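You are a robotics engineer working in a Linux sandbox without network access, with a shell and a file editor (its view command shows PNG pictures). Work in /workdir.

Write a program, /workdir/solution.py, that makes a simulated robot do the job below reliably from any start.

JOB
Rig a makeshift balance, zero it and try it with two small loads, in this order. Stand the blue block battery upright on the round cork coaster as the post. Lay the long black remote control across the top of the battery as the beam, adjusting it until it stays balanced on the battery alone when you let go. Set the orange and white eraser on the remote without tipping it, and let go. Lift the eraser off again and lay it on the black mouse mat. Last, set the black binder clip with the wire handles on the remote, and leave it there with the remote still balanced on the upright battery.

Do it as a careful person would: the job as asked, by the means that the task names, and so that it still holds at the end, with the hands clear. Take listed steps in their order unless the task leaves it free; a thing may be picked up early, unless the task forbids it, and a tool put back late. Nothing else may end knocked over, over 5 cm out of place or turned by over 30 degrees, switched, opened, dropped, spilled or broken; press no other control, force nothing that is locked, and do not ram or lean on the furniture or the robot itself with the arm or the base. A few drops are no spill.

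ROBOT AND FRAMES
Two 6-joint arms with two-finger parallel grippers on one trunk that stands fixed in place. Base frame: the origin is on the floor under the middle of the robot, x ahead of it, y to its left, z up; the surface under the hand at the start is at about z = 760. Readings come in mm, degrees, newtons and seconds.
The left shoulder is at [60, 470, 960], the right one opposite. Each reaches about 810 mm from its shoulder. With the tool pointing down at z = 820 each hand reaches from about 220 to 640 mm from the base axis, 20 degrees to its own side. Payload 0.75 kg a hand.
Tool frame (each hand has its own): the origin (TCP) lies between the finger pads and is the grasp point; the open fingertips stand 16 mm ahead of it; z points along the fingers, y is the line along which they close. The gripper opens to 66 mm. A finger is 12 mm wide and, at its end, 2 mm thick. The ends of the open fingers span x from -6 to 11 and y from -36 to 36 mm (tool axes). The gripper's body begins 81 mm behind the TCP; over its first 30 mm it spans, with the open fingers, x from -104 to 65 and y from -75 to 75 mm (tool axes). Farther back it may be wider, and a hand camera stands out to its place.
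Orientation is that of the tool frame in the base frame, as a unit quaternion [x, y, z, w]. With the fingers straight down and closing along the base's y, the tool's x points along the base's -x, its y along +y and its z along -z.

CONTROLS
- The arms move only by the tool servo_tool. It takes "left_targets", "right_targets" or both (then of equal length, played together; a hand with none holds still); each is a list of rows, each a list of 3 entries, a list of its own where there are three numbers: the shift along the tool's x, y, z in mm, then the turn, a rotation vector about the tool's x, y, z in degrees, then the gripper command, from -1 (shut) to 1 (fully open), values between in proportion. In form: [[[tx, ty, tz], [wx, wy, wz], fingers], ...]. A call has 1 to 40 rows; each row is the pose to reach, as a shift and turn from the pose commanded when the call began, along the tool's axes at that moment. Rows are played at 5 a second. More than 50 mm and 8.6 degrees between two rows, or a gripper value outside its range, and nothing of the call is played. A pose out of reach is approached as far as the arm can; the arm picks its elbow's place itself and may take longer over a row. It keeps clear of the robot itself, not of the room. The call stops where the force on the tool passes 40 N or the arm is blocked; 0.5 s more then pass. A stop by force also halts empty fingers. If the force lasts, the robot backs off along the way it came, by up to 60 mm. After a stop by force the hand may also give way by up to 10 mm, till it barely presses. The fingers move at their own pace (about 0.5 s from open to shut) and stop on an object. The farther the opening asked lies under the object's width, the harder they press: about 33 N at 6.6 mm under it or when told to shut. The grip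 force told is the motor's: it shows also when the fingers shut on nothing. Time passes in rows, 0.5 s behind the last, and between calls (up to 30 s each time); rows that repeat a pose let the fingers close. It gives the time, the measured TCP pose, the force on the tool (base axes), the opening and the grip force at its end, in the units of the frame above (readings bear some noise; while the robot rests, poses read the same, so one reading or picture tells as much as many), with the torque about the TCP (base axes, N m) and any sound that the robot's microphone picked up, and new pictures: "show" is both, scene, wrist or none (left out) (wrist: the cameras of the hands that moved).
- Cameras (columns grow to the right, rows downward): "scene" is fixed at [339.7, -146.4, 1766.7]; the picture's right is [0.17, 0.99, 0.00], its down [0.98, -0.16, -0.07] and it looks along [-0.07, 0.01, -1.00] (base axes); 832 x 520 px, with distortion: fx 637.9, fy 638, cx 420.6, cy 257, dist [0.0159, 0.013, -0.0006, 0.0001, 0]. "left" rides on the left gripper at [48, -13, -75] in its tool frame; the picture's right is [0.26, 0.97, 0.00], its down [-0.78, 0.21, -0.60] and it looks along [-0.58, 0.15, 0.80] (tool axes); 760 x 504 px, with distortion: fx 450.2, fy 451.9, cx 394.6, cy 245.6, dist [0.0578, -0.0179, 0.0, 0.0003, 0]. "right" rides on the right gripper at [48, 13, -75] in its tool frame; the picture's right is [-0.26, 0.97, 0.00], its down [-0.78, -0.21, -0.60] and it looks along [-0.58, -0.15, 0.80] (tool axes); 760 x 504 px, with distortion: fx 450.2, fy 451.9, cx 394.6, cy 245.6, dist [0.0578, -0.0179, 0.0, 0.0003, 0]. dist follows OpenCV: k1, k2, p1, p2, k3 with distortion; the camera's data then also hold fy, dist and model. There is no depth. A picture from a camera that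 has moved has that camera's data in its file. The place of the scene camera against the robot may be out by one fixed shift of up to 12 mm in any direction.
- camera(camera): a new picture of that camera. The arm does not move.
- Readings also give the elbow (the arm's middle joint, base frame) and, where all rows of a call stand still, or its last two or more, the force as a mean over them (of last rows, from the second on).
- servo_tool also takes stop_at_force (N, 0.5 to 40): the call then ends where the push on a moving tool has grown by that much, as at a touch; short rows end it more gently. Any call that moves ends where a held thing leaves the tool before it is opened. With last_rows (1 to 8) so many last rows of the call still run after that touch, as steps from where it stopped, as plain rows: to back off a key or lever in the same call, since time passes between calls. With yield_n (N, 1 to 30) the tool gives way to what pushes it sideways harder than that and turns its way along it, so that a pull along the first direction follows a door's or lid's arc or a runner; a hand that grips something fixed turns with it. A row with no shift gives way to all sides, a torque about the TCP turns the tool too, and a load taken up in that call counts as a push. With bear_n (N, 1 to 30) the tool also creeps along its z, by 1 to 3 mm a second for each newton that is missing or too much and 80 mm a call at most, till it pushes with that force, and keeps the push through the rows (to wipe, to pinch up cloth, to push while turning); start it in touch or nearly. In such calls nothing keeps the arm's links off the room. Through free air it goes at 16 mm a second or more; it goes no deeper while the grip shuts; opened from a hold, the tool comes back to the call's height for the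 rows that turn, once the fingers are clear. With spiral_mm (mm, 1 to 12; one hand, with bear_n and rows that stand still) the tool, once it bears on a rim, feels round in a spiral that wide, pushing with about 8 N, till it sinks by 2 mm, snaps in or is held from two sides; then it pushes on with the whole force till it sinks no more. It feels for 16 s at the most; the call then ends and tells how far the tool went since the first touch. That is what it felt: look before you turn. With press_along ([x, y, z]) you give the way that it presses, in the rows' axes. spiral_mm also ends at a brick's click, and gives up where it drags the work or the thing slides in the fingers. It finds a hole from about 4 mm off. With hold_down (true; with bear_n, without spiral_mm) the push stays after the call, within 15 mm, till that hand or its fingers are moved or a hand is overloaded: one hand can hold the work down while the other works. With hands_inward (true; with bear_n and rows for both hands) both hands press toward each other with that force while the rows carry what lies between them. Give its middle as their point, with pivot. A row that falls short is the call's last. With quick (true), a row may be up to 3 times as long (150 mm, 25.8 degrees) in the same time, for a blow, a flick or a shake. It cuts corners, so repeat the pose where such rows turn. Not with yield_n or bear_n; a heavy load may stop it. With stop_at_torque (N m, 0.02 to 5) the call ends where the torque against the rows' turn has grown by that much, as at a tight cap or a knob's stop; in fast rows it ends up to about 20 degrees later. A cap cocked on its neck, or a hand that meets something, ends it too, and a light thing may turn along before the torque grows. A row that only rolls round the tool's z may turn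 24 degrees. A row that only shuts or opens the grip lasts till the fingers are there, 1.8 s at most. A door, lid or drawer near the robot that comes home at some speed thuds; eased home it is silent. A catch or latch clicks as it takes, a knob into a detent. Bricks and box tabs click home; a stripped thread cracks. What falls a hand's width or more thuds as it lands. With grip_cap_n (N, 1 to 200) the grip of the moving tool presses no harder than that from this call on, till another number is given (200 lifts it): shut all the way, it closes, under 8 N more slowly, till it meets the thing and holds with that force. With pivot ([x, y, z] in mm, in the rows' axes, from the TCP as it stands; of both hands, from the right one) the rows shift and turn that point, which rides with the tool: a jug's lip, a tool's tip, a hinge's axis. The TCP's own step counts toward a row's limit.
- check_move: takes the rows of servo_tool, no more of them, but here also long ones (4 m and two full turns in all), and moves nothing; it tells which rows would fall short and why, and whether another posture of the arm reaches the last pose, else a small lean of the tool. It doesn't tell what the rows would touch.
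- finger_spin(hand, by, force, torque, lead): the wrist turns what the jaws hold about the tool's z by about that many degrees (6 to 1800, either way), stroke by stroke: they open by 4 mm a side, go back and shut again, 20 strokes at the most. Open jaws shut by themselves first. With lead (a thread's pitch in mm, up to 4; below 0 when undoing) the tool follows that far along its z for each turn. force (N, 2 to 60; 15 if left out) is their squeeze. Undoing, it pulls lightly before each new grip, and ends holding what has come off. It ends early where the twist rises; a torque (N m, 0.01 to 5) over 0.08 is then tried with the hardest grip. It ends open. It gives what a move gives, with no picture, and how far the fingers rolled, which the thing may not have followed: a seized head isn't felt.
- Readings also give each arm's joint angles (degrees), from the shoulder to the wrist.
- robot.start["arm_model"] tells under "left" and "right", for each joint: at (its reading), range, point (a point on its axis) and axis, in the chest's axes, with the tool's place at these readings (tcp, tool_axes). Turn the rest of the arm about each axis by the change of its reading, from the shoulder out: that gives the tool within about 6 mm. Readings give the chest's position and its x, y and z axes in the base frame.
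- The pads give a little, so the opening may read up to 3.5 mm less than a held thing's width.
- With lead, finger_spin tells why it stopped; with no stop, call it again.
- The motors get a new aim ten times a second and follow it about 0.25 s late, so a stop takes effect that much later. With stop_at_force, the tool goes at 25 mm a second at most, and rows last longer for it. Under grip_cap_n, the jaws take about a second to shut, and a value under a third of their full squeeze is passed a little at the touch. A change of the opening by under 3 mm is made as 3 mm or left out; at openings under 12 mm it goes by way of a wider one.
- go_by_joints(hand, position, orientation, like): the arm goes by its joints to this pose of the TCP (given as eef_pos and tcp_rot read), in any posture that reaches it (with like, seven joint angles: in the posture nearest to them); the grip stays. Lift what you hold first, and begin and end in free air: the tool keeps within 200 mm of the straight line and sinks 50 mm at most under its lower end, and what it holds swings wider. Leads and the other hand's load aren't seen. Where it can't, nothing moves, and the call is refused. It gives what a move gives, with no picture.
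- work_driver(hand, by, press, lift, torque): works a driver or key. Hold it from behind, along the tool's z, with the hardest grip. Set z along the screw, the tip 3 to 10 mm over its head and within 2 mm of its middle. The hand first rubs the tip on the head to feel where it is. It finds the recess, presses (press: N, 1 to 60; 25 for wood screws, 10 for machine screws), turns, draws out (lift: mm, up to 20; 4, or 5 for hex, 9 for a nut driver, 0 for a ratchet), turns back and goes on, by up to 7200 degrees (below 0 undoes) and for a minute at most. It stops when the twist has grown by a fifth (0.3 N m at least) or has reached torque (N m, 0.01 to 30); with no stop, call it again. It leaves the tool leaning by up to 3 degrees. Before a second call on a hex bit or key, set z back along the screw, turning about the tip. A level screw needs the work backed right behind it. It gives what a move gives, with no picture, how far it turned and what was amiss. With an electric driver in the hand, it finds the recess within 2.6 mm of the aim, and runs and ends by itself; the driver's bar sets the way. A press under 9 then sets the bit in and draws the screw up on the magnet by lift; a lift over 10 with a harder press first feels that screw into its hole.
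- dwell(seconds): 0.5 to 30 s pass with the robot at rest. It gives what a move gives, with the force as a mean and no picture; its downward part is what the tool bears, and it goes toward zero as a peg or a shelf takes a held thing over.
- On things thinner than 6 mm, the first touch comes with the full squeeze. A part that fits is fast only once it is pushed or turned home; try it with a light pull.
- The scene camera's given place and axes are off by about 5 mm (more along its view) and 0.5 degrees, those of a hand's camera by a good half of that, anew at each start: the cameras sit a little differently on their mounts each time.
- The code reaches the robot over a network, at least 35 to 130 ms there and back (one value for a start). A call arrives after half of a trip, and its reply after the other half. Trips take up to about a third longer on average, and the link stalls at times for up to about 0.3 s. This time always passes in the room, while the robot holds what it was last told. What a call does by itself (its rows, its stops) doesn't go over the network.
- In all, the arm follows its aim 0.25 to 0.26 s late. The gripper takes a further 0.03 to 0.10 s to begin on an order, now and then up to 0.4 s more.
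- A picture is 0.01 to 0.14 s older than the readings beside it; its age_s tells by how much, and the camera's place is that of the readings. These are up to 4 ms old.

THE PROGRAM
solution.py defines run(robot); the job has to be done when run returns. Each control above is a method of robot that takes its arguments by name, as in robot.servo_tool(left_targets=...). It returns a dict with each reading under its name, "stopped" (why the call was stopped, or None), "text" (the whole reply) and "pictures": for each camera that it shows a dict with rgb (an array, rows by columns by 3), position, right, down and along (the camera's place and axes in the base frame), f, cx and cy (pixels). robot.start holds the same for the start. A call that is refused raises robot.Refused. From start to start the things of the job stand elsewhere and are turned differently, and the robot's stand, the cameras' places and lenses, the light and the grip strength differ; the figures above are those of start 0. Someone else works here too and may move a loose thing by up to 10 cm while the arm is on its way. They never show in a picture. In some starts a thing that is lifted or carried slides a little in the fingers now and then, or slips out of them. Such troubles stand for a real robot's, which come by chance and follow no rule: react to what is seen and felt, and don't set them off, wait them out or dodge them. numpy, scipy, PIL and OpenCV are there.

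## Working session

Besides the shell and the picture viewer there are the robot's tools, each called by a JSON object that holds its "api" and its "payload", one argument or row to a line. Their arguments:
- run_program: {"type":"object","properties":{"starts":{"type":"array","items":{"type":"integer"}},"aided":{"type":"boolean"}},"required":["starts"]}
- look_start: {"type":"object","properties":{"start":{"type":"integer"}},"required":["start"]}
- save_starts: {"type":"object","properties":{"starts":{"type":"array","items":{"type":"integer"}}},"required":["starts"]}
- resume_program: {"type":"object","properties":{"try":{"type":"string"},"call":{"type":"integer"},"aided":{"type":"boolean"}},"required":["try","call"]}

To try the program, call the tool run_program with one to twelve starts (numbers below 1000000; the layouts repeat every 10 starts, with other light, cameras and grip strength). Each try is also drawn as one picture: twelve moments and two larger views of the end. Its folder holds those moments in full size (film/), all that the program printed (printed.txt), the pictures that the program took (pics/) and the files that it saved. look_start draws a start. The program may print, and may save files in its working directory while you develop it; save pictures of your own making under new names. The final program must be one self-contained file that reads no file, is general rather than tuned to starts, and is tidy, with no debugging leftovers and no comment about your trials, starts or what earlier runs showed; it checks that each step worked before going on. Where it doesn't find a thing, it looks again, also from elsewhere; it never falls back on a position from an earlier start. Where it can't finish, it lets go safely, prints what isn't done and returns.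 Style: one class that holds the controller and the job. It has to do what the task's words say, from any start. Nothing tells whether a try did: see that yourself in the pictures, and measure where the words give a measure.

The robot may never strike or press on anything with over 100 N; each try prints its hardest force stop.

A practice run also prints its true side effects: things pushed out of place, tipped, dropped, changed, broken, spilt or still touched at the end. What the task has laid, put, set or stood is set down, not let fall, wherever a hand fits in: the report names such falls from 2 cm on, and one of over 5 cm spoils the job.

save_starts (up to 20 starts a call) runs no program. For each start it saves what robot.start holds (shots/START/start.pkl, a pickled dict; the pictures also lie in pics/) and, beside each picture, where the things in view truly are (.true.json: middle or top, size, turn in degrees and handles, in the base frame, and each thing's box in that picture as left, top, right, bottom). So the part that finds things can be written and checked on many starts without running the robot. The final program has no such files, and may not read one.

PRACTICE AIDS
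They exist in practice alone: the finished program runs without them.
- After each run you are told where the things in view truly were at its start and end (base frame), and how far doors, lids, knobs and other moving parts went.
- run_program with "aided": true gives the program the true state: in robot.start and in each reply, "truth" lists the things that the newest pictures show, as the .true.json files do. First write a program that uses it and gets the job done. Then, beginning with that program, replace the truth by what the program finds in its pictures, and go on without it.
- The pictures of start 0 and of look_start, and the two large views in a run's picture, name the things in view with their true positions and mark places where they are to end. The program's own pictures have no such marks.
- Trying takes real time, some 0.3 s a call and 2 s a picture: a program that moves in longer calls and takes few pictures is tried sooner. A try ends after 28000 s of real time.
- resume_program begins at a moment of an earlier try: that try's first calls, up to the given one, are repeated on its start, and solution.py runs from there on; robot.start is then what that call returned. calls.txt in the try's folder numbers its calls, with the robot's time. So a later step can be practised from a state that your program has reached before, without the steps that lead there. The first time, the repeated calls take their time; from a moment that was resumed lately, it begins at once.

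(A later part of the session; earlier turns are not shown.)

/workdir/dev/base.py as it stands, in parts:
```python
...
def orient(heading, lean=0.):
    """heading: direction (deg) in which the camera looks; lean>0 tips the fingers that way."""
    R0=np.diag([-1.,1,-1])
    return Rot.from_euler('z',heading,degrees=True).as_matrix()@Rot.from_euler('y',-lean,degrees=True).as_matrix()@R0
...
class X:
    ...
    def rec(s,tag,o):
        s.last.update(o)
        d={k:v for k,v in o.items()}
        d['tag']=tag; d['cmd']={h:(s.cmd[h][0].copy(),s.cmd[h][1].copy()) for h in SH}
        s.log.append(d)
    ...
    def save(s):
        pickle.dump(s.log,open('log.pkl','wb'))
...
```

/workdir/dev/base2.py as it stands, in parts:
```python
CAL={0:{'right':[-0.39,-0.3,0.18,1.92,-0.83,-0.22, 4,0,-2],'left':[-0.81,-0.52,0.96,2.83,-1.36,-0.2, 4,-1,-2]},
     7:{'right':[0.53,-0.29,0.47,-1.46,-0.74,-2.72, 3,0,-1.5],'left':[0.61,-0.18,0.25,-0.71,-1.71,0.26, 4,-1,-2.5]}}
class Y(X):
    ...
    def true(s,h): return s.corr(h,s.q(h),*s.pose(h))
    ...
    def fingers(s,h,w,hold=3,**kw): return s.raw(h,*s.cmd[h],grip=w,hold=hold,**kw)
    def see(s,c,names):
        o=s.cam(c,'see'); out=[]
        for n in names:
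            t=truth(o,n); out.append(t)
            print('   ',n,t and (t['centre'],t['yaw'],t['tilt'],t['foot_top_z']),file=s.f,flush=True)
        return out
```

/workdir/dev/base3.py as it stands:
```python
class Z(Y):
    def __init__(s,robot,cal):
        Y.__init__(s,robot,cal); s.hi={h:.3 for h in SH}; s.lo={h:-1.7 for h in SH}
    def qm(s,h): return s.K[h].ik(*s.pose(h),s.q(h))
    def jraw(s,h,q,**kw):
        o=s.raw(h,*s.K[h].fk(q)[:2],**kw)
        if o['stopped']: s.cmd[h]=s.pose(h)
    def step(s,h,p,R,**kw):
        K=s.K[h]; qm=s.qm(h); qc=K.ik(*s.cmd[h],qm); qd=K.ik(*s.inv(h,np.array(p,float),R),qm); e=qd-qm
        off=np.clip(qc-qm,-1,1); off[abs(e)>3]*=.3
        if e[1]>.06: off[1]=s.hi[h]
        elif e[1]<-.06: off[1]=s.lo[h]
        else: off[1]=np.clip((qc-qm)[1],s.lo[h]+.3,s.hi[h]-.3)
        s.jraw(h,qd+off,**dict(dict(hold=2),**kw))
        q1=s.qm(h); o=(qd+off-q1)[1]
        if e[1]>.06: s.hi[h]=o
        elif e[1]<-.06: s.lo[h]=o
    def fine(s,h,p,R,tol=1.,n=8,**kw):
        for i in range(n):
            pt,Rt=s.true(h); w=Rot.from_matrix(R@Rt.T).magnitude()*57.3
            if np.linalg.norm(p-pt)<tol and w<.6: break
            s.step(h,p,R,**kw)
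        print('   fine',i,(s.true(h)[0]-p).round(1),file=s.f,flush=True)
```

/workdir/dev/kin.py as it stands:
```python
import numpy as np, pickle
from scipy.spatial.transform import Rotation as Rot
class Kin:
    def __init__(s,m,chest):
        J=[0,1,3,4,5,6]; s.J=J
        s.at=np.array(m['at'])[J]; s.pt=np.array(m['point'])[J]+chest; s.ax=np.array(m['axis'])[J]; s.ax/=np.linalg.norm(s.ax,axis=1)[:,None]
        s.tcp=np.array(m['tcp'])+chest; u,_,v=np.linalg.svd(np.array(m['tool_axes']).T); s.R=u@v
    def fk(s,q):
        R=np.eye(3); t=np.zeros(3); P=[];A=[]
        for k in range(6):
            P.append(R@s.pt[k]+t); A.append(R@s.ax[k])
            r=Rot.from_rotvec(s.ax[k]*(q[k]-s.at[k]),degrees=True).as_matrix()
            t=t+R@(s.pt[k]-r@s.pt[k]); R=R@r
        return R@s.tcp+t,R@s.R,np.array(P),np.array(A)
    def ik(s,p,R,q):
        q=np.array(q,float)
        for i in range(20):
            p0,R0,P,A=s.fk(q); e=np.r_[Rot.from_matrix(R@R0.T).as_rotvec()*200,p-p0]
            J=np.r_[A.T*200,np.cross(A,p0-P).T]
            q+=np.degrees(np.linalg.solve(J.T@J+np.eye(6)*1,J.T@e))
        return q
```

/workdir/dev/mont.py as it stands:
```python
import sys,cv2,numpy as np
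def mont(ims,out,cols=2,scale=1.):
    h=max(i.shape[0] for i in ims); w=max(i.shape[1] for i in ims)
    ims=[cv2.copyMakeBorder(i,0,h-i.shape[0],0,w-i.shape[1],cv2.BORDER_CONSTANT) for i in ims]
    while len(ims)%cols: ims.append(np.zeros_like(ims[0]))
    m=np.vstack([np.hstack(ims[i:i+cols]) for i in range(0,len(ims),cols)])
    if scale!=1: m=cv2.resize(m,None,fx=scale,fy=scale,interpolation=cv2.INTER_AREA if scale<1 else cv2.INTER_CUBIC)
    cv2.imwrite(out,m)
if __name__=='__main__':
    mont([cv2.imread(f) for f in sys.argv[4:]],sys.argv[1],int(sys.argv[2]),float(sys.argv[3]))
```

{"api": "run_program", "payload": {
  "starts": [0],
  "aided": true
}}

```text
start 0: the program ran to its end; ended at 71 s after 55 calls; force stops 0; side effects: remote is still touched; picture: runs/007_start0/film.png
truly, at the start (base frame, mm): block battery middle [410.0, -180.0, 787.0], turned -90.0 degrees; coaster middle [430.0, -60.0, 766.0], turned -90.0 degrees; remote control middle [290.0, 168.0, 769.0], turned 175.0 degrees; eraser middle [330.0, -50.0, 769.0], turned -90.0 degrees; mouse mat middle [422.0, -143.0, 761.0], turned -91.0 degrees; binder clip middle [330.0, -160.0, 771.0], turned 0.0 degrees; number pad enter key middle [370.0, 47.0, 786.0], slid to -0.0 (shut 0.0, open 4.0); number pad dot key middle [360.0, 66.0, 785.0], slid to -0.0 (shut 0.0, open 4.0); number pad three key middle [379.0, 66.0, 786.0], slid to -0.0 (shut 0.0, open 4.0); number pad two key middle [379.0, 85.0, 786.0], slid to -0.0 (shut 0.0, open 4.0); number pad zero key middle [360.0, 95.0, 785.0], slid to -0.0 (shut 0.0, open 4.0); number pad six key middle [398.0, 67.0, 787.0], slid to -0.0 (shut 0.0, open 4.0); number pad plus key middle [408.0, 48.0, 788.0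], slid to -0.0 (shut 0.0, open 4.0); number pad five key middle [398.0, 86.0, 787.0], slid to -0.0 (shut 0.0, open 4.0); number pad one key middle [379.0, 104.0, 786.0], slid to -0.0 (shut 0.0, open 4.0); number pad nine key middle [417.0, 67.0, 788.0], slid to -0.0 (shut 0.0, open 4.0)
truly, at the end (base frame, mm): block battery middle [431.0, -60.0, 793.0], turned -55.0 degrees; coaster middle [430.0, -60.0, 766.0], turned -90.0 degrees; remote control middle [430.0, -60.0, 828.0], turned -145.0 degrees; eraser middle [330.0, -50.0, 769.0], turned -90.0 degrees; mouse mat middle [422.0, -142.0, 761.0], turned -91.0 degrees; binder clip middle [330.0, -160.0, 771.0], turned 0.0 degrees; number pad minus key middle [436.0, 48.0, 790.0], slid to -0.0 (shut 0.0, open 4.0); number pad plus key middle [408.0, 48.0, 788.0], slid to -0.0 (shut 0.0, open 4.0); number pad enter key middle [370.0, 47.0, 786.0], slid to -0.0 (shut 0.0, open 4.0); number pad star key middle [436.0, 67.0, 790.0], slid to -0.0 (shut 0.0, open 4.0); number pad nine key middle [417.0, 67.0, 788.0], slid to -0.0 (shut 0.0, open 4.0); number pad six key middle [398.0, 67.0, 787.0], slid to -0.0 (shut 0.0, open 4.0); volume up key middle [460.0, 67.0, 791.0], slid to -0.0 (shut 0.0, open 4.0); left mouse button middle [502.0, -169.0, 789.0], slid to -0.0 (shut 0.0, open 1.0); number pad slash key middle [436.0, 86.0, 790.0], slid to -0.0 (shut 0.0, open 4.0); number pad eight key middle [417.0, 86.0, 788.0], slid to -0.0 (shut 0.0, open 4.0)
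truly, parts that move: number pad enter key slides from 0 (shut) to 4 (open) mm: -0 at the start, -0 to -0 on the way, -0 at the end; number pad dot key slides from 0 (shut) to 4 (open) mm: -0 at the start, -0 to -0 on the way, -0 at the end; number pad three key slides from 0 (shut) to 4 (open) mm: -0 at the start, -0 to -0 on the way, -0 at the end; number pad two key slides from 0 (shut) to 4 (open) mm: -0 at the start, -0 to -0 on the way, -0 at the end; number pad zero key slides from 0 (shut) to 4 (open) mm: -0 at the start, -0 to -0 on the way, -0 at the end; number pad six key slides from 0 (shut) to 4 (open) mm: -0 at the start, -0 to -0 on the way, -0 at the end; number pad plus key slides from 0 (shut) to 4 (open) mm: -0 at the start, -0 to -0 on the way, -0 at the end; number pad five key slides from 0 (shut) to 4 (open) mm: -0 at the start, -0 to -0 on the way, -0 at the end
```

```bash
cd /workdir; sed 's/ F \[.*\] gap/ gap/' runs/007_start0/trace.txt | cut -c1-120; cd runs/007_start0/pics; ls *.png | tr '\n' ' '; python3 ../../../dev/mont.py /workdir/pics/a.png 2 1 $(ls *.png | tail -7 | grep -v scene | tail -6 | sed -n '1p;2p;4p;6p')
```

```text
 left t 3.6 true [296.8 223.6 930.6] lag [-1.4 -2.4 -1.5] gap 65.9 0.0  
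 right t 6.5 true [ 367.2 -161.2  902.4] lag [-2.7 -1.3  2.5] gap 65.9 0.0  
 right t 8.3 true [ 408.8 -183.6  841.2] lag [-2.1 -1.1  2.3] gap 40.1 0.2  
 right t 9.6 true [ 411.9 -181.   814.7] lag [0.4 1.1 3.3] gap 40.1 0.1  
 right t 10.8 true [ 409.5 -183.5  812.7] lag [ -4.1  -2.6 -13.3] gap 40.1 0.0  
 right t 11.9 true [ 409.5 -183.7  812.6] lag [-0.7 -0.6  0.7] gap 40.1 0.0  
 right t 13.1 true [ 410.6 -182.4  815. ] lag [-0.8 -0.7 -0.5] gap 40.1 0.1  
 right t 14.3 true [ 410.8 -182.4  814.9] lag [-0.  -0.5  0.3] gap 40.1 0.0  
 right t 15.4 true [ 410.6 -181.8  815.1] lag [0.6 0.5 1.6] gap 40.1 0.1  
 right t 16.6 true [ 410.6 -181.2  814.5] lag [1.2 2.1 2.3] gap 40.1 0.2  
 right t 17.8 true [ 410.  -183.6  812.7] lag [1.2 1.3 1.3] gap 40.1 0.0  
   fine 7 [ 0.  -0.8 -1. ]
 right t 18.9 true [ 409.7 -184.4  807.7] lag [1.7 0.1 5.7] gap 40.1 0.0  
 right t 20.1 true [ 408.2 -181.9  804.8] lag [-0.1  1.   4.8] gap 40.1 0.0  
 right t 21.3 true [ 408.7 -181.3  805.4] lag [-2.   1.9  2.1] gap 40.1 0.1  
 right t 22.4 true [ 410.5 -182.8  805.9] lag [ -5.5  -1.1 -12.6] gap 40.1 0.0  
   fine 4 [ 0.5 -0.1  0.1]
 right t 26.0 true [ 411.3 -183.   806.7] lag [ -4.7  -1.3 -11.8] gap 16.9 9.6  
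    block battery ([410.0, -180.0, 788.0], -91.0, 0, [763.0, 812.0])
 right t 27.2 true [ 409.4 -183.9  823.2] lag [ -5.1  -2.3 -14.9] gap 16.9 10.2  
 right t 29.8 true [432.  -66.2 826.6] lag [ 0.3 -2.2  0.7] gap 16.9 10.1  
 right t 30.9 true [432.1 -61.5 817.8] lag [ 0.9 -1.5  0.9] gap 16.9 10.0  
 right t 32.1 true [430.4 -61.3 812.6] lag [ -3.   -3.3 -19.8] gap 16.9 9.7  
 right t 33.2 true [431.2 -61.  816.8] lag [ -3.4  -1.9 -20.8] gap 16.9 9.9  
 right t 34.4 true [432.  -62.2 818.5] lag [ -3.2  -2.1 -20.5] gap 16.9 9.8  
   fine 4 [0.4 0.1 0.7]
    block battery ([428.0, -60.0, 800.0], -55.0, 1, [775.0, 824.0])
 right t 35.8 true [433.  -63.4 815.2] lag [-0.4  0.5  3. ] gap 16.9 10.0  
 right t 37.0 true [434.3 -62.5 812.7] lag [-0.2  0.2  2.2] gap 16.9 9.6  
   fine 2 [ 0.3 -0.3 -0.8]
 right t 38.1 true [434.5 -62.2 812.7] lag [0.4 0.2 4.4] gap 16.9 9.9  
    block battery ([430.0, -60.0, 793.0], -55.0, 1, [769.0, 818.0])
 right t 40.6 true [434.5 -62.5 811.8] lag [ 0.3 -0.1  3.5] gap 39.9 0.0  
 right t 43.3 true [434.8 -61.9 872.1] lag [ -1.8  -2.6 -24.4] gap 39.9 0.0  
 right t 46.7 true [ 311.1 -181.3  857. ] lag [ 1.1 -1.3 -8. ] gap 65.9 0.0  
    block battery ([431.0, -60.0, 793.0], -55.0, 0, [769.0, 817.0])
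 left t 48.7 true [290.9 175.3 846.6] lag [-0.7 -1.6  7.9] gap 65.9 0.0  
 left t 50.0 true [291.  173.3 804.5] lag [-0.3 -4.1  7. ] gap 60.0 0.0  
 left t 51.2 true [293.  173.7 810.7] lag [-3.5 -1.6 -4.9] gap 60.0 0.1  
 left t 52.4 true [291.1 176.3 804.5] lag [ 0.9 -4.6  6.5] gap 60.0 0.0  
   fine 3 [ 0.4  0.3 -0.8]
    remote control ([290.0, 168.0, 769.0], 175.0, 0, [760.0, 777.0])
 left t 53.6 true [291.4 175.9 785.7] lag [ 1.8 -4.1  6.5] gap 60.0 0.1  
   fine 1 [ 0.7 -0.1  0.4]
 left t 54.8 true [290.5 175.9 779.8] lag [ 1.6 -4.4  6. ] gap 60.0 0.1  
   fine 1 [-0.2 -0.1 -0.6]
    remote control ([290.0, 168.0, 769.0], 175.0, 0, [760.0, 777.0])
 left t 57.6 true [290.2 176.9 778.5] lag [ 1.4 -3.3  4.7] gap 45.6 13.2  
    remote control ([291.0, 168.0, 769.0], 175.0, 0, [760.0, 777.0])
 left t 59.0 true [290.2 177.5 799.8] lag [-3.   2.2 -6.2] gap 45.6 12.8  
    remote control ([291.0, 169.0, 790.0], 175.0, 0, [781.0, 799.0])
 left t 60.6 true [289.5 177.  866.3] lag [-3.3  2.7 -5.6] gap 45.6 12.8  
 left t 65.2 true [425.7 -51.  859.5] lag [0.6 2.1 3.8] gap 45.6 13.2  
 left t 66.3 true [426.2 -54.8 851.2] lag [1.6 0.8 7.7] gap 45.6 13.3  
 left t 67.5 true [425.4 -54.  846.7] lag [1.6 0.2 7.1] gap 45.6 13.2  
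   fine 2 [ 0.  -0.5 -0.7]
    remote control ([431.0, -60.0, 837.0], -145.0, 0, [828.0, 846.0])
    remote control ([431.0, -60.0, 837.0], -145.0, 0, [828.0, 846.0])
    block battery ([431.0, -60.0, 793.0], -55.0, 0, [769.0, 817.0])
 left t 68.7 true [424.4 -53.2 837.3] lag [0.7 1.  6.1] gap 45.6 12.9  
 left t 69.9 true [424.5 -53.3 837.2] lag [-0.5  2.3  1.6] gap 45.6 13.3  
 left t 71.0 true [425.  -54.1 837.7] lag [-1.   2.2  1. ] gap 45.6 13.2  
   fine 3 [-0.5 -0.1 -0.6]
    remote control ([430.0, -60.0, 828.0], -145.0, 0, [819.0, 836.0])
    block battery ([431.0, -60.0, 793.0], -55.0, 0, [769.0, 817.0])
000_left.png 000_right.png 000_scene.png 019_right.png 021_right.png 029_right.png 034_right.png 039_right.png 040_left.png 045_left.png 049_left.png 051_left.png 053_left.png 060_left.png 061_right.png 065_right.png 066_scene.png 
```

View /workdir/pics/a.png

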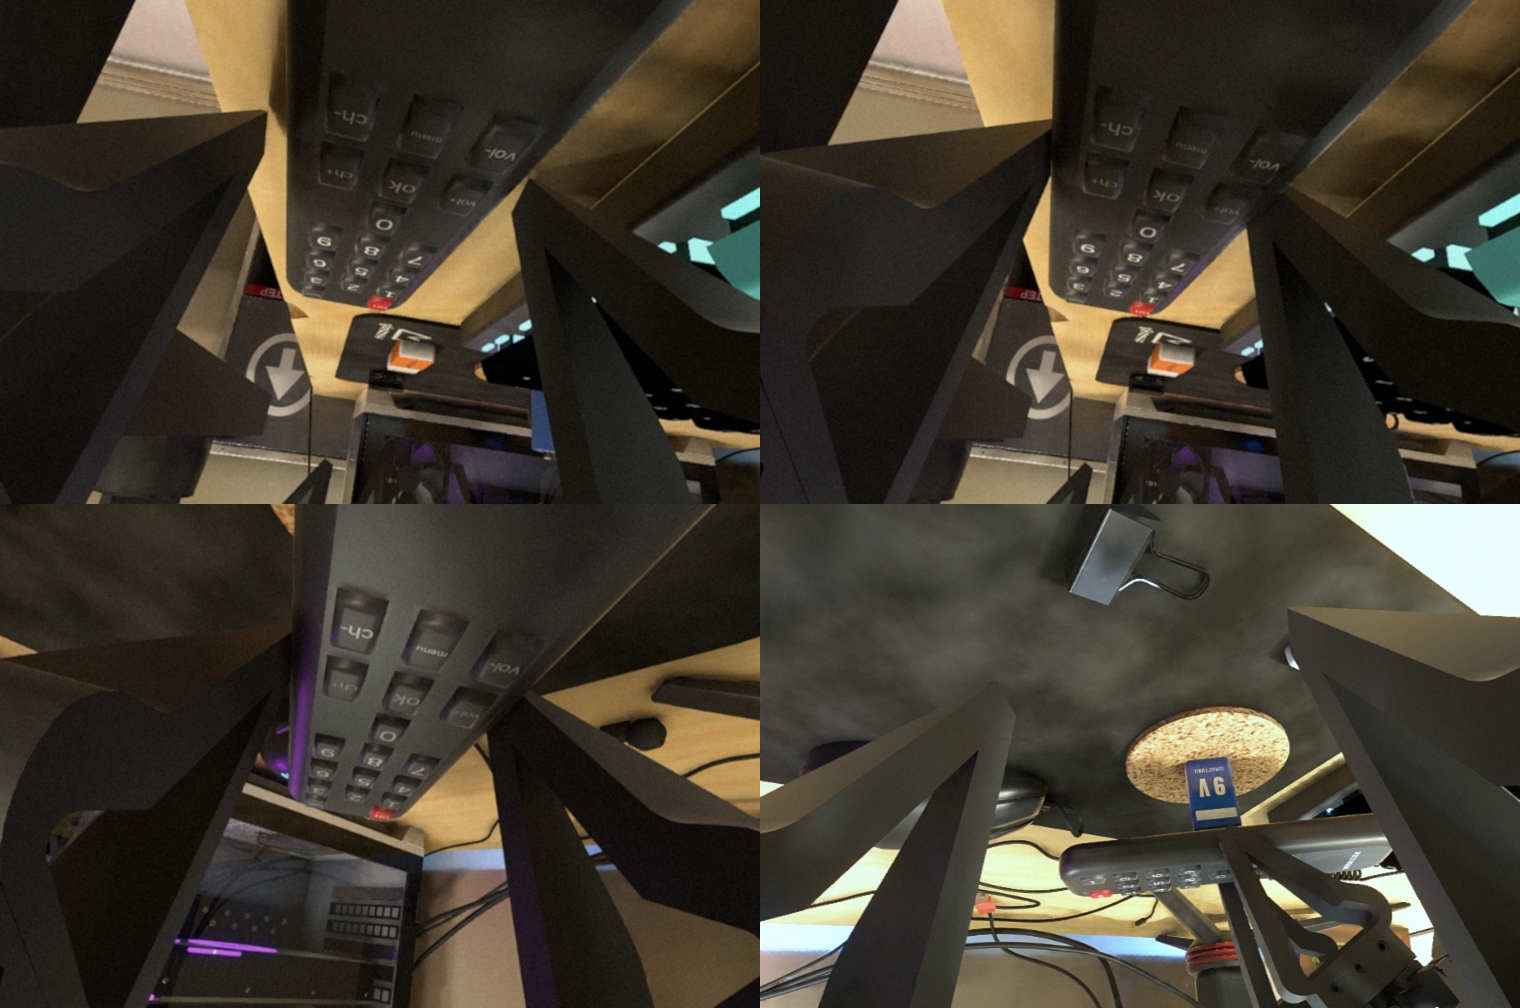

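```bash
cd /workdir; tail -4 runs/007_start0/calls.txt; cat > dev/mkres.py <<'EOF'
import sys,pickle,base64
run,k=sys.argv[1],int(sys.argv[2])
L=pickle.load(open(run+'/log.pkl','rb')); last={}
for d in L[:k+1]: last.update({a:b for a,b in d.items() if a not in('pictures','text','truth')})
print('RES=pickle.loads(__import__("base64").b64decode(%r))'%base64.b64encode(pickle.dumps(last)))
print('''
def resume(robot,cal,grip):
    st=dict(RES); st.update(robot.start); robot.start=st
    x=Z(robot,cal); x.cmd=RES['cmd']; x.grip={h:w/33.-1 for h,w in grip.items()}; return x
''')
EOF
cat > dev/e7.py <<'EOF'
def run(robot):
    x=resume(robot,CAL[0],{'left':0,'right':66}); up=np.array([0,0,1.]); x.hi['left']=.7
    try:
        R=orient(-55,30); g=x.true('left')[0]
        for dz in (1,2,3,4):
            x.step('left',g-up*dz,R); x.see('right',['remote control','block battery'])
        for w in (49,52,60):
            x.fingers('left',w); x.see('right',['remote control','block battery'])
        x.rec('dw',robot.dwell(seconds=3)); x.see('right',['remote control','block battery'])
    finally:
        x.save()
EOF
(cat dev/base.py dev/kin.py dev/base2.py dev/base3.py; python3 dev/mkres.py runs/007_start0 55; cat dev/e7.py) > solution.py
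```

```text
52 69.9 s servo_tool
53 71.0 s servo_tool
54 71.1 s camera
55 71.2 s camera
```

{"api": "resume_program", "payload": {
  "try": "runs/007_start0",
  "call": 55,
  "aided": true
}}

```text
start 0: the program ran to its end; ended at 85 s after 16 calls; force stops 0; side effects: none; picture: runs/008_start0/film.png
truly, at the start (base frame, mm): block battery middle [410.0, -180.0, 787.0], turned -90.0 degrees; coaster middle [430.0, -60.0, 766.0], turned -90.0 degrees; remote control middle [290.0, 168.0, 769.0], turned 175.0 degrees; eraser middle [330.0, -50.0, 769.0], turned -90.0 degrees; mouse mat middle [422.0, -143.0, 761.0], turned -91.0 degrees; binder clip middle [330.0, -160.0, 771.0], turned 0.0 degrees; number pad enter key middle [370.0, 47.0, 786.0], slid to -0.0 (shut 0.0, open 4.0); number pad dot key middle [360.0, 66.0, 785.0], slid to -0.0 (shut 0.0, open 4.0); number pad three key middle [379.0, 66.0, 786.0], slid to -0.0 (shut 0.0, open 4.0); number pad two key middle [379.0, 85.0, 786.0], slid to -0.0 (shut 0.0, open 4.0); number pad zero key middle [360.0, 95.0, 785.0], slid to -0.0 (shut 0.0, open 4.0); number pad six key middle [398.0, 67.0, 787.0], slid to -0.0 (shut 0.0, open 4.0); number pad plus key middle [408.0, 48.0, 788.0], slid to -0.0 (shut 0.0, open 4.0); number pad five key middle [398.0, 86.0, 787.0], slid to -0.0 (shut 0.0, open 4.0); number pad one key middle [379.0, 104.0, 786.0], slid to -0.0 (shut 0.0, open 4.0); number pad nine key middle [417.0, 67.0, 788.0], slid to -0.0 (shut 0.0, open 4.0)
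truly, at the end (base frame, mm): block battery middle [430.0, -61.0, 793.0], turned -55.0 degrees; coaster middle [430.0, -60.0, 766.0], turned -90.0 degrees; remote control middle [431.0, -60.0, 826.0], turned -145.0 degrees; eraser middle [330.0, -50.0, 769.0], turned -90.0 degrees; mouse mat middle [422.0, -142.0, 761.0], turned -91.0 degrees; binder clip middle [330.0, -160.0, 771.0], turned 0.0 degrees; number pad minus key middle [436.0, 48.0, 790.0], slid to -0.0 (shut 0.0, open 4.0); number pad plus key middle [408.0, 48.0, 788.0], slid to -0.0 (shut 0.0, open 4.0); lock key middle [460.0, 48.0, 791.0], slid to -0.0 (shut 0.0, open 4.0); number pad enter key middle [370.0, 47.0, 786.0], slid to -0.0 (shut 0.0, open 4.0); number pad star key middle [436.0, 67.0, 790.0], slid to -0.0 (shut 0.0, open 4.0); number pad nine key middle [417.0, 67.0, 788.0], slid to -0.0 (shut 0.0, open 4.0); number pad six key middle [398.0, 67.0, 787.0], slid to -0.0 (shut 0.0, open 4.0); volume up key middle [460.0, 67.0, 791.0], slid to -0.0 (shut 0.0, open 4.0); number pad three key middle [379.0, 66.0, 786.0], slid to -0.0 (shut 0.0, open 4.0); left mouse button middle [502.0, -169.0, 789.0], slid to -0.0 (shut 0.0, open 1.0)
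truly, parts that move: number pad enter key slides from 0 (shut) to 4 (open) mm: -0 at the start, -0 to -0 on the way, -0 at the end; number pad dot key slides from 0 (shut) to 4 (open) mm: -0 at the start, -0 to -0 on the way, -0 at the end; number pad three key slides from 0 (shut) to 4 (open) mm: -0 at the start, -0 to -0 on the way, -0 at the end; number pad two key slides from 0 (shut) to 4 (open) mm: -0 at the start, -0 to -0 on the way, -0 at the end; number pad zero key slides from 0 (shut) to 4 (open) mm: -0 at the start, -0 to -0 on the way, -0 at the end; number pad six key slides from 0 (shut) to 4 (open) mm: -0 at the start, -0 to -0 on the way, -0 at the end; number pad plus key slides from 0 (shut) to 4 (open) mm: -0 at the start, -0 to -0 on the way, -0 at the end; number pad five key slides from 0 (shut) to 4 (open) mm: -0 at the start, -0 to -0 on the way, -0 at the end
```

```bash
cd /workdir; cat runs/008_start0/trace.txt | cut -c1-150
```

```text
 left t 72.3 true [426.2 -55.9 838.5] lag [0.3 0.4 2.8] F [0.5, -1.2, 3.8] gap 45.6 13.3  
    remote control ([431.0, -61.0, 829.0], -145.0, 1, [819.0, 838.0])
    block battery ([431.0, -60.0, 793.0], -55.0, 0, [769.0, 817.0])
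 left t 73.6 true [426.7 -54.8 837.6] lag [ 2.  -0.3  4.9] F [0.4, -0.9, 3.0] gap 45.6 13.6  
    remote control ([432.0, -60.0, 828.0], -145.0, 1, [818.0, 837.0])
    block battery ([431.0, -60.0, 793.0], -55.0, 0, [769.0, 817.0])
 left t 74.8 true [425.4 -54.4 835.5] lag [ 3.1 -1.6 10.8] F [-0.3, 1.2, 5.0] gap 45.6 12.8  
    remote control ([431.0, -60.0, 826.0], -145.0, 1, [816.0, 835.0])
    block battery ([430.0, -61.0, 793.0], -55.0, 1, [768.0, 817.0])
 left t 76.0 true [425.2 -54.5 835.5] lag [ 3.3 -2.  12.8] F [-8.2, 12.3, 5.2] gap 45.6 12.9  
    remote control ([430.0, -60.0, 826.0], -145.0, 1, [816.0, 835.0])
    block battery ([430.0, -61.0, 793.0], -55.0, 1, [768.0, 817.0])
 left t 77.4 true [424.1 -53.2 831.3] lag [ 2.3 -0.6  8.6] F [-3.5, 6.5, 2.5] gap 48.6 0.0  
    remote control ([431.0, -60.0, 826.0], -145.0, 0, [817.0, 834.0])
    block battery ([430.0, -61.0, 793.0], -55.0, 0, [769.0, 817.0])
 left t 79.6 true [424.  -53.2 831.1] lag [ 2.2 -0.6  8.4] F [1.3, -3.8, 0.0] gap 51.7 0.1  
    remote control ([431.0, -60.0, 826.0], -145.0, 0, [817.0, 834.0])
    block battery ([430.0, -61.0, 793.0], -55.0, 0, [769.0, 817.0])
 left t 81.0 true [423.4 -53.8 831.1] lag [ 1.6 -1.2  8.3] F [2.3, -4.0, -0.4] gap 59.7 0.0  
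    remote control ([431.0, -60.0, 826.0], -145.0, 0, [817.0, 834.0])
    block battery ([430.0, -61.0, 793.0], -55.0, 0, [769.0, 817.0])
    remote control ([431.0, -60.0, 826.0], -145.0, 0, [817.0, 834.0])
    block battery ([430.0, -61.0, 793.0], -55.0, 0, [769.0, 817.0])
```

```bash
cd /workdir; cat > dev/e8.py <<'EOF'
def run(robot):
    x=resume(robot,CAL[0],{'left':0,'right':66}); up=np.array([0,0,1.]); x.hi['left']=.7
    try:
        R=orient(-55,30); u=np.array([np.cos(np.radians(-55)),np.sin(np.radians(-55)),0]); v=np.cross(up,u)
        t,b=x.see('right',['remote control','block battery'])
        for a,c in SEQ:
            g=x.true('left')[0]+np.array(b['centre'])+up*32.5+a*u+c*v-t['centre']
            x.step('left',g+up*8,R); x.fine('left',g+up*2.5,R,tol=.8); x.step('left',g-up*.5,R)
            x.fingers('left',52,hold=8); t,b=x.see('right',['remote control','block battery'])
            d=np.array(t['centre'])-b['centre']; print('asked',a,c,'got',round(d@u,1),round(d@v,1),d[2],'tilt',t['tilt'],b['tilt'])
            if t['tilt']>3 or d[2]<30: break
            x.fingers('left',0,hold=6); t,b=x.see('right',['remote control','block battery'])
            x.step('left',x.true('left')[0]+up*6,R); t,b=x.see('right',['remote control','block battery'])
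    finally:
        x.save()
EOF
(cat dev/base.py dev/kin.py dev/base2.py dev/base3.py; python3 dev/mkres.py runs/007_start0 55; echo "SEQ=[(0,3),(0,-3),(0,5),(0,-5),(0,7),(0,-7),(6,0),(-6,0),(9,0),(-9,0),(11,0),(-11,0),(13,0),(-13,0),(15,0)]"; cat dev/e8.py) > solution.py
```

```text
(no output)
```

{"api": "resume_program", "payload": {
  "try": "runs/007_start0",
  "call": 55,
  "aided": true
}}

```text
start 0: the program ran to its end; ended at 93 s after 18 calls; force stops 0; side effects: block battery tipped; picture: runs/009_start0/film.png
truly, at the start (base frame, mm): block battery middle [410.0, -180.0, 787.0], turned -90.0 degrees; coaster middle [430.0, -60.0, 766.0], turned -90.0 degrees; remote control middle [290.0, 168.0, 769.0], turned 175.0 degrees; eraser middle [330.0, -50.0, 769.0], turned -90.0 degrees; mouse mat middle [422.0, -143.0, 761.0], turned -91.0 degrees; binder clip middle [330.0, -160.0, 771.0], turned 0.0 degrees; number pad enter key middle [370.0, 47.0, 786.0], slid to -0.0 (shut 0.0, open 4.0); number pad dot key middle [360.0, 66.0, 785.0], slid to -0.0 (shut 0.0, open 4.0); number pad three key middle [379.0, 66.0, 786.0], slid to -0.0 (shut 0.0, open 4.0); number pad two key middle [379.0, 85.0, 786.0], slid to -0.0 (shut 0.0, open 4.0); number pad zero key middle [360.0, 95.0, 785.0], slid to -0.0 (shut 0.0, open 4.0); number pad six key middle [398.0, 67.0, 787.0], slid to -0.0 (shut 0.0, open 4.0); number pad plus key middle [408.0, 48.0, 788.0], slid to -0.0 (shut 0.0, open 4.0); number pad five key middle [398.0, 86.0, 787.0], slid to -0.0 (shut 0.0, open 4.0); number pad one key middle [379.0, 104.0, 786.0], slid to -0.0 (shut 0.0, open 4.0); number pad nine key middle [417.0, 67.0, 788.0], slid to -0.0 (shut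 0.0, open 4.0)
truly, at the end (base frame, mm): block battery middle [498.0, -9.0, 772.0], turned -47.0 degrees; coaster middle [430.0, -60.0, 766.0], turned -90.0 degrees; remote control middle [394.0, -90.0, 779.0], turned 32.0 degrees; eraser middle [330.0, -50.0, 769.0], turned -90.0 degrees; mouse mat middle [422.0, -142.0, 761.0], turned -91.0 degrees; binder clip middle [330.0, -160.0, 771.0], turned 0.0 degrees; number pad minus key middle [436.0, 48.0, 790.0], slid to -0.0 (shut 0.0, open 4.0); number pad plus key middle [408.0, 48.0, 788.0], slid to -0.0 (shut 0.0, open 4.0); lock key middle [460.0, 48.0, 791.0], slid to -0.0 (shut 0.0, open 4.0); number pad star key middle [436.0, 67.0, 790.0], slid to -0.0 (shut 0.0, open 4.0); number pad nine key middle [417.0, 67.0, 788.0], slid to -0.0 (shut 0.0, open 4.0); number pad six key middle [398.0, 67.0, 787.0], slid to -0.0 (shut 0.0, open 4.0); volume up key middle [460.0, 67.0, 791.0], slid to -0.0 (shut 0.0, open 4.0); left mouse button middle [502.0, -169.0, 789.0], slid to -0.0 (shut 0.0, open 1.0); scroll wheel middle [517.0, -168.0, 786.0], turned to -0.0 degrees (shut 0.0, open 360.0); number pad slash key middle [436.0, 86.0, 790.0], slid to -0.0 (shut 0.0, open 4.0)
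truly, parts that move: number pad enter key slides from 0 (shut) to 4 (open) mm: -0 at the start, -0 to -0 on the way, -0 at the end; number pad dot key slides from 0 (shut) to 4 (open) mm: -0 at the start, -0 to -0 on the way, -0 at the end; number pad three key slides from 0 (shut) to 4 (open) mm: -0 at the start, -0 to -0 on the way, -0 at the end; number pad two key slides from 0 (shut) to 4 (open) mm: -0 at the start, -0 to -0 on the way, -0 at the end; number pad zero key slides from 0 (shut) to 4 (open) mm: -0 at the start, -0 to -0 on the way, -0 at the end; number pad six key slides from 0 (shut) to 4 (open) mm: -0 at the start, -0 to -0 on the way, -0 at the end; number pad plus key slides from 0 (shut) to 4 (open) mm: -0 at the start, -0 to -0 on the way, -0 at the end; number pad five key slides from 0 (shut) to 4 (open) mm: -0 at the start, -0 to -0 on the way, -0 at the end
asked 0 3 got 0.3 2.2 33.0 tilt 0 0
asked 0 -3 got 6.7 -131.7 7.0 tilt 174 90
```

```bash
cd /workdir; cat runs/009_start0/trace.txt | cut -c1-150; cd runs/009_start0/pics;  python3 ../../../dev/mont.py /workdir/pics/a.png 2 1 $(ls *right.png | tail -4)
```

```text
    remote control ([430.0, -60.0, 828.0], -145.0, 0, [819.0, 836.0])
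    block battery ([431.0, -60.0, 793.0], -55.0, 0, [769.0, 817.0])
 left t 72.6 true [429.  -53.3 841.8] lag [ -2.6   4.3 -22.4] F [12.5, -19.1, -4.7] gap 45.6 13.3  
 left t 74.0 true [428.5 -52.9 837.5] lag [ 0.3 -0.3  5.8] F [-2.4, 5.7, 2.4] gap 45.6 13.0  
   fine 1 [ 0.1 -0.5 -0.1]
 left t 75.1 true [428.2 -52.7 836.2] lag [ 0.1 -0.5  7.5] F [-0.2, 0.9, 3.6] gap 45.6 12.8  
 left t 78.1 true [428.4 -52.5 836.1] lag [ 0.3 -0.3  7.4] F [-0.7, -0.6, -0.7] gap 51.7 0.0  
    remote control ([433.0, -59.0, 826.0], -145.0, 0, [817.0, 834.0])
    block battery ([431.0, -60.0, 793.0], -55.0, 0, [769.0, 817.0])
 left t 80.5 true [427.9 -52.9 836.1] lag [-0.2 -0.7  7.4] F [-0.3, -0.8, -0.1] gap 45.6 12.8  
    remote control ([433.0, -58.0, 826.0], -145.0, 0, [817.0, 835.0])
    block battery ([431.0, -60.0, 793.0], -55.0, 0, [769.0, 817.0])
 left t 81.9 true [428.4 -51.9 837.9] lag [ -2.5   4.4 -24.9] F [2.8, -5.0, -9.0] gap 45.6 12.7  
    remote control ([433.0, -57.0, 828.0], -145.0, 0, [819.0, 837.0])
    block battery ([431.0, -60.0, 793.0], -55.0, 0, [769.0, 817.0])
 left t 83.1 true [423.4 -55.4 843. ] lag [ -2.8   5.5 -25.4] F [0.3, 0.1, -8.7] gap 45.6 12.7  
 left t 84.5 true [424.5 -56.5 837.1] lag [0.5 1.5 3.3] F [-11.9, 17.1, 2.4] gap 45.6 13.1  
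 left t 85.8 true [424.7 -56.8 838.1] lag [ -1.3   5.3 -23.7] F [4.5, -6.6, -6.8] gap 45.6 13.4  
 left t 87.0 true [424.6 -57.4 840.9] lag [ -0.6   4.5 -20.7] F [12.5, -20.8, -6.6] gap 45.6 12.8  
 left t 88.3 true [424.3 -57.2 837.8] lag [ 2.6 -0.3  7.5] F [3.2, -3.7, 4.6] gap 45.6 13.5  
   fine 4 [ 0.4 -0.6 -0.1]
 left t 89.5 true [422.8 -57.9 836.2] lag [ 1.4 -1.7  8.7] F [-6.5, 8.4, 3.5] gap 45.6 13.1  
 left t 92.5 true [422.9 -57.8 836.3] lag [ 1.5 -1.6  8.7] F [-0.6, -1.3, -0.6] gap 51.7 0.1  
    remote control ([394.0, -90.0, 779.0], 32.0, 174, [762.0, 796.0])
    block battery ([498.0, -9.0, 772.0], -47.0, 90, [763.0, 780.0])
```

View /workdir/pics/a.png

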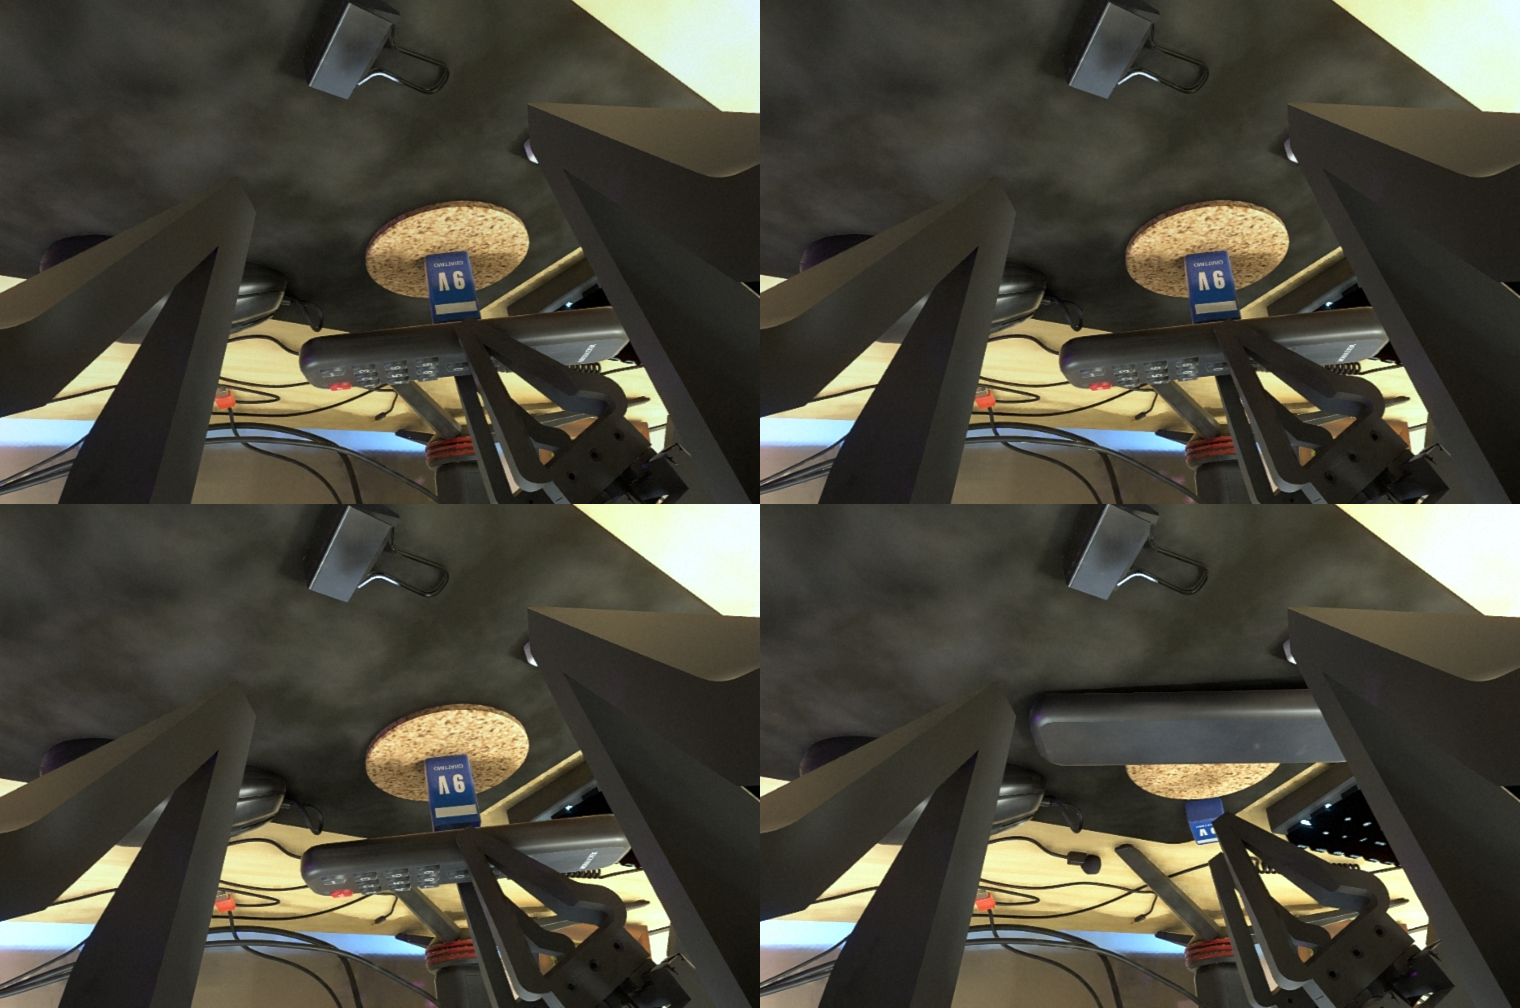

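```bash
cd /workdir; (cat dev/base.py dev/kin.py dev/base2.py dev/base3.py; python3 dev/mkres.py runs/007_start0 55; echo "SEQ=[(3,0),(-3,0),(5,0),(-5,0),(7,0),(-7,0),(9,0),(-9,0),(11,0),(-11,0),(13,0),(-13,0),(15,0)]"; sed "s/x.fingers('left',52,hold=8);/t,b=x.see('right',['remote control','block battery']); d=np.array(t['centre'])-b['centre']; print('held',round(d@u,1),round(d@v,1)); x.fingers('left',52,hold=8);/" dev/e8.py) > solution.py
```

```text
(no output)
```

{"api": "resume_program", "payload": {
  "try": "runs/007_start0",
  "call": 55,
  "aided": true
}}

```text
start 0: the program ran to its end; ended at 185 s after 104 calls; force stops 0; side effects: none; picture: runs/010_start0/film.png
truly, at the start (base frame, mm): block battery middle [410.0, -180.0, 787.0], turned -90.0 degrees; coaster middle [430.0, -60.0, 766.0], turned -90.0 degrees; remote control middle [290.0, 168.0, 769.0], turned 175.0 degrees; eraser middle [330.0, -50.0, 769.0], turned -90.0 degrees; mouse mat middle [422.0, -143.0, 761.0], turned -91.0 degrees; binder clip middle [330.0, -160.0, 771.0], turned 0.0 degrees; number pad enter key middle [370.0, 47.0, 786.0], slid to -0.0 (shut 0.0, open 4.0); number pad dot key middle [360.0, 66.0, 785.0], slid to -0.0 (shut 0.0, open 4.0); number pad three key middle [379.0, 66.0, 786.0], slid to -0.0 (shut 0.0, open 4.0); number pad two key middle [379.0, 85.0, 786.0], slid to -0.0 (shut 0.0, open 4.0); number pad zero key middle [360.0, 95.0, 785.0], slid to -0.0 (shut 0.0, open 4.0); number pad six key middle [398.0, 67.0, 787.0], slid to -0.0 (shut 0.0, open 4.0); number pad plus key middle [408.0, 48.0, 788.0], slid to -0.0 (shut 0.0, open 4.0); number pad five key middle [398.0, 86.0, 787.0], slid to -0.0 (shut 0.0, open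 4.0); number pad one key middle [379.0, 104.0, 786.0], slid to -0.0 (shut 0.0, open 4.0); number pad nine key middle [417.0, 67.0, 788.0], slid to -0.0 (shut 0.0, open 4.0)
truly, at the end (base frame, mm): block battery middle [431.0, -62.0, 793.0], turned -55.0 degrees; coaster middle [431.0, -61.0, 766.0], turned -90.0 degrees; remote control middle [446.0, -84.0, 817.0], turned -144.0 degrees; eraser middle [330.0, -50.0, 769.0], turned -90.0 degrees; mouse mat middle [422.0, -143.0, 761.0], turned -91.0 degrees; binder clip middle [330.0, -160.0, 771.0], turned 0.0 degrees; number pad minus key middle [436.0, 48.0, 790.0], slid to -0.0 (shut 0.0, open 4.0); lock key middle [460.0, 48.0, 791.0], slid to -0.0 (shut 0.0, open 4.0); number pad plus key middle [408.0, 48.0, 788.0], slid to -0.0 (shut 0.0, open 4.0); left mouse button middle [502.0, -169.0, 789.0], slid to -0.0 (shut 0.0, open 1.0); scroll wheel middle [517.0, -168.0, 786.0], turned to -0.0 degrees (shut 0.0, open 360.0); number pad star key middle [436.0, 67.0, 790.0], slid to -0.0 (shut 0.0, open 4.0); forward thumb button middle [488.0, -191.0, 784.0], slid to -0.0 (shut 0.0, open 1.0); number pad nine key middle [417.0, 67.0, 788.0], slid to -0.0 (shut 0.0, open 4.0); volume up key middle [460.0, 67.0, 791.0], slid to -0.0 (shut 0.0, open 4.0); right mouse button middle [532.0, -168.0, 789.0], slid to -0.0 (shut 0.0, open 1.0)
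truly, parts that move: number pad enter key slides from 0 (shut) to 4 (open) mm: -0 at the start, -0 to -0 on the way, -0 at the end; number pad dot key slides from 0 (shut) to 4 (open) mm: -0 at the start, -0 to -0 on the way, -0 at the end; number pad three key slides from 0 (shut) to 4 (open) mm: -0 at the start, -0 to -0 on the way, -0 at the end; number pad two key slides from 0 (shut) to 4 (open) mm: -0 at the start, -0 to -0 on the way, -0 at the end; number pad zero key slides from 0 (shut) to 4 (open) mm: -0 at the start, -0 to -0 on the way, -0 at the end; number pad six key slides from 0 (shut) to 4 (open) mm: -0 at the start, -0 to -0 on the way, -0 at the end; number pad plus key slides from 0 (shut) to 4 (open) mm: -0 at the start, -0 to -0 on the way, -0 at the end; number pad five key slides from 0 (shut) to 4 (open) mm: -0 at the start, -0 to -0 on the way, -0 at the end
held 2.8 0.5
asked 3 0 got 2.8 0.5 33.0 tilt 0 0
held -4.2 -0.7
asked -3 0 got -4.2 -0.7 33.0 tilt 0 0
held 6.4 0.4
asked 5 0 got 6.4 0.4 33.0 tilt 0 0
held -5.6 -1.0
asked -5 0 got -5.0 -0.2 33.0 tilt 0 0
held 5.6 1.0
asked 7 0 got 5.6 1.0 33.0 tilt 0 0
held -8.6 -0.1
asked -7 0 got -8.6 -0.1 33.0 tilt 0 0
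held 9.4 -0.5
asked 9 0 got 26.6 -0.3 24.0 tilt 33 0
```

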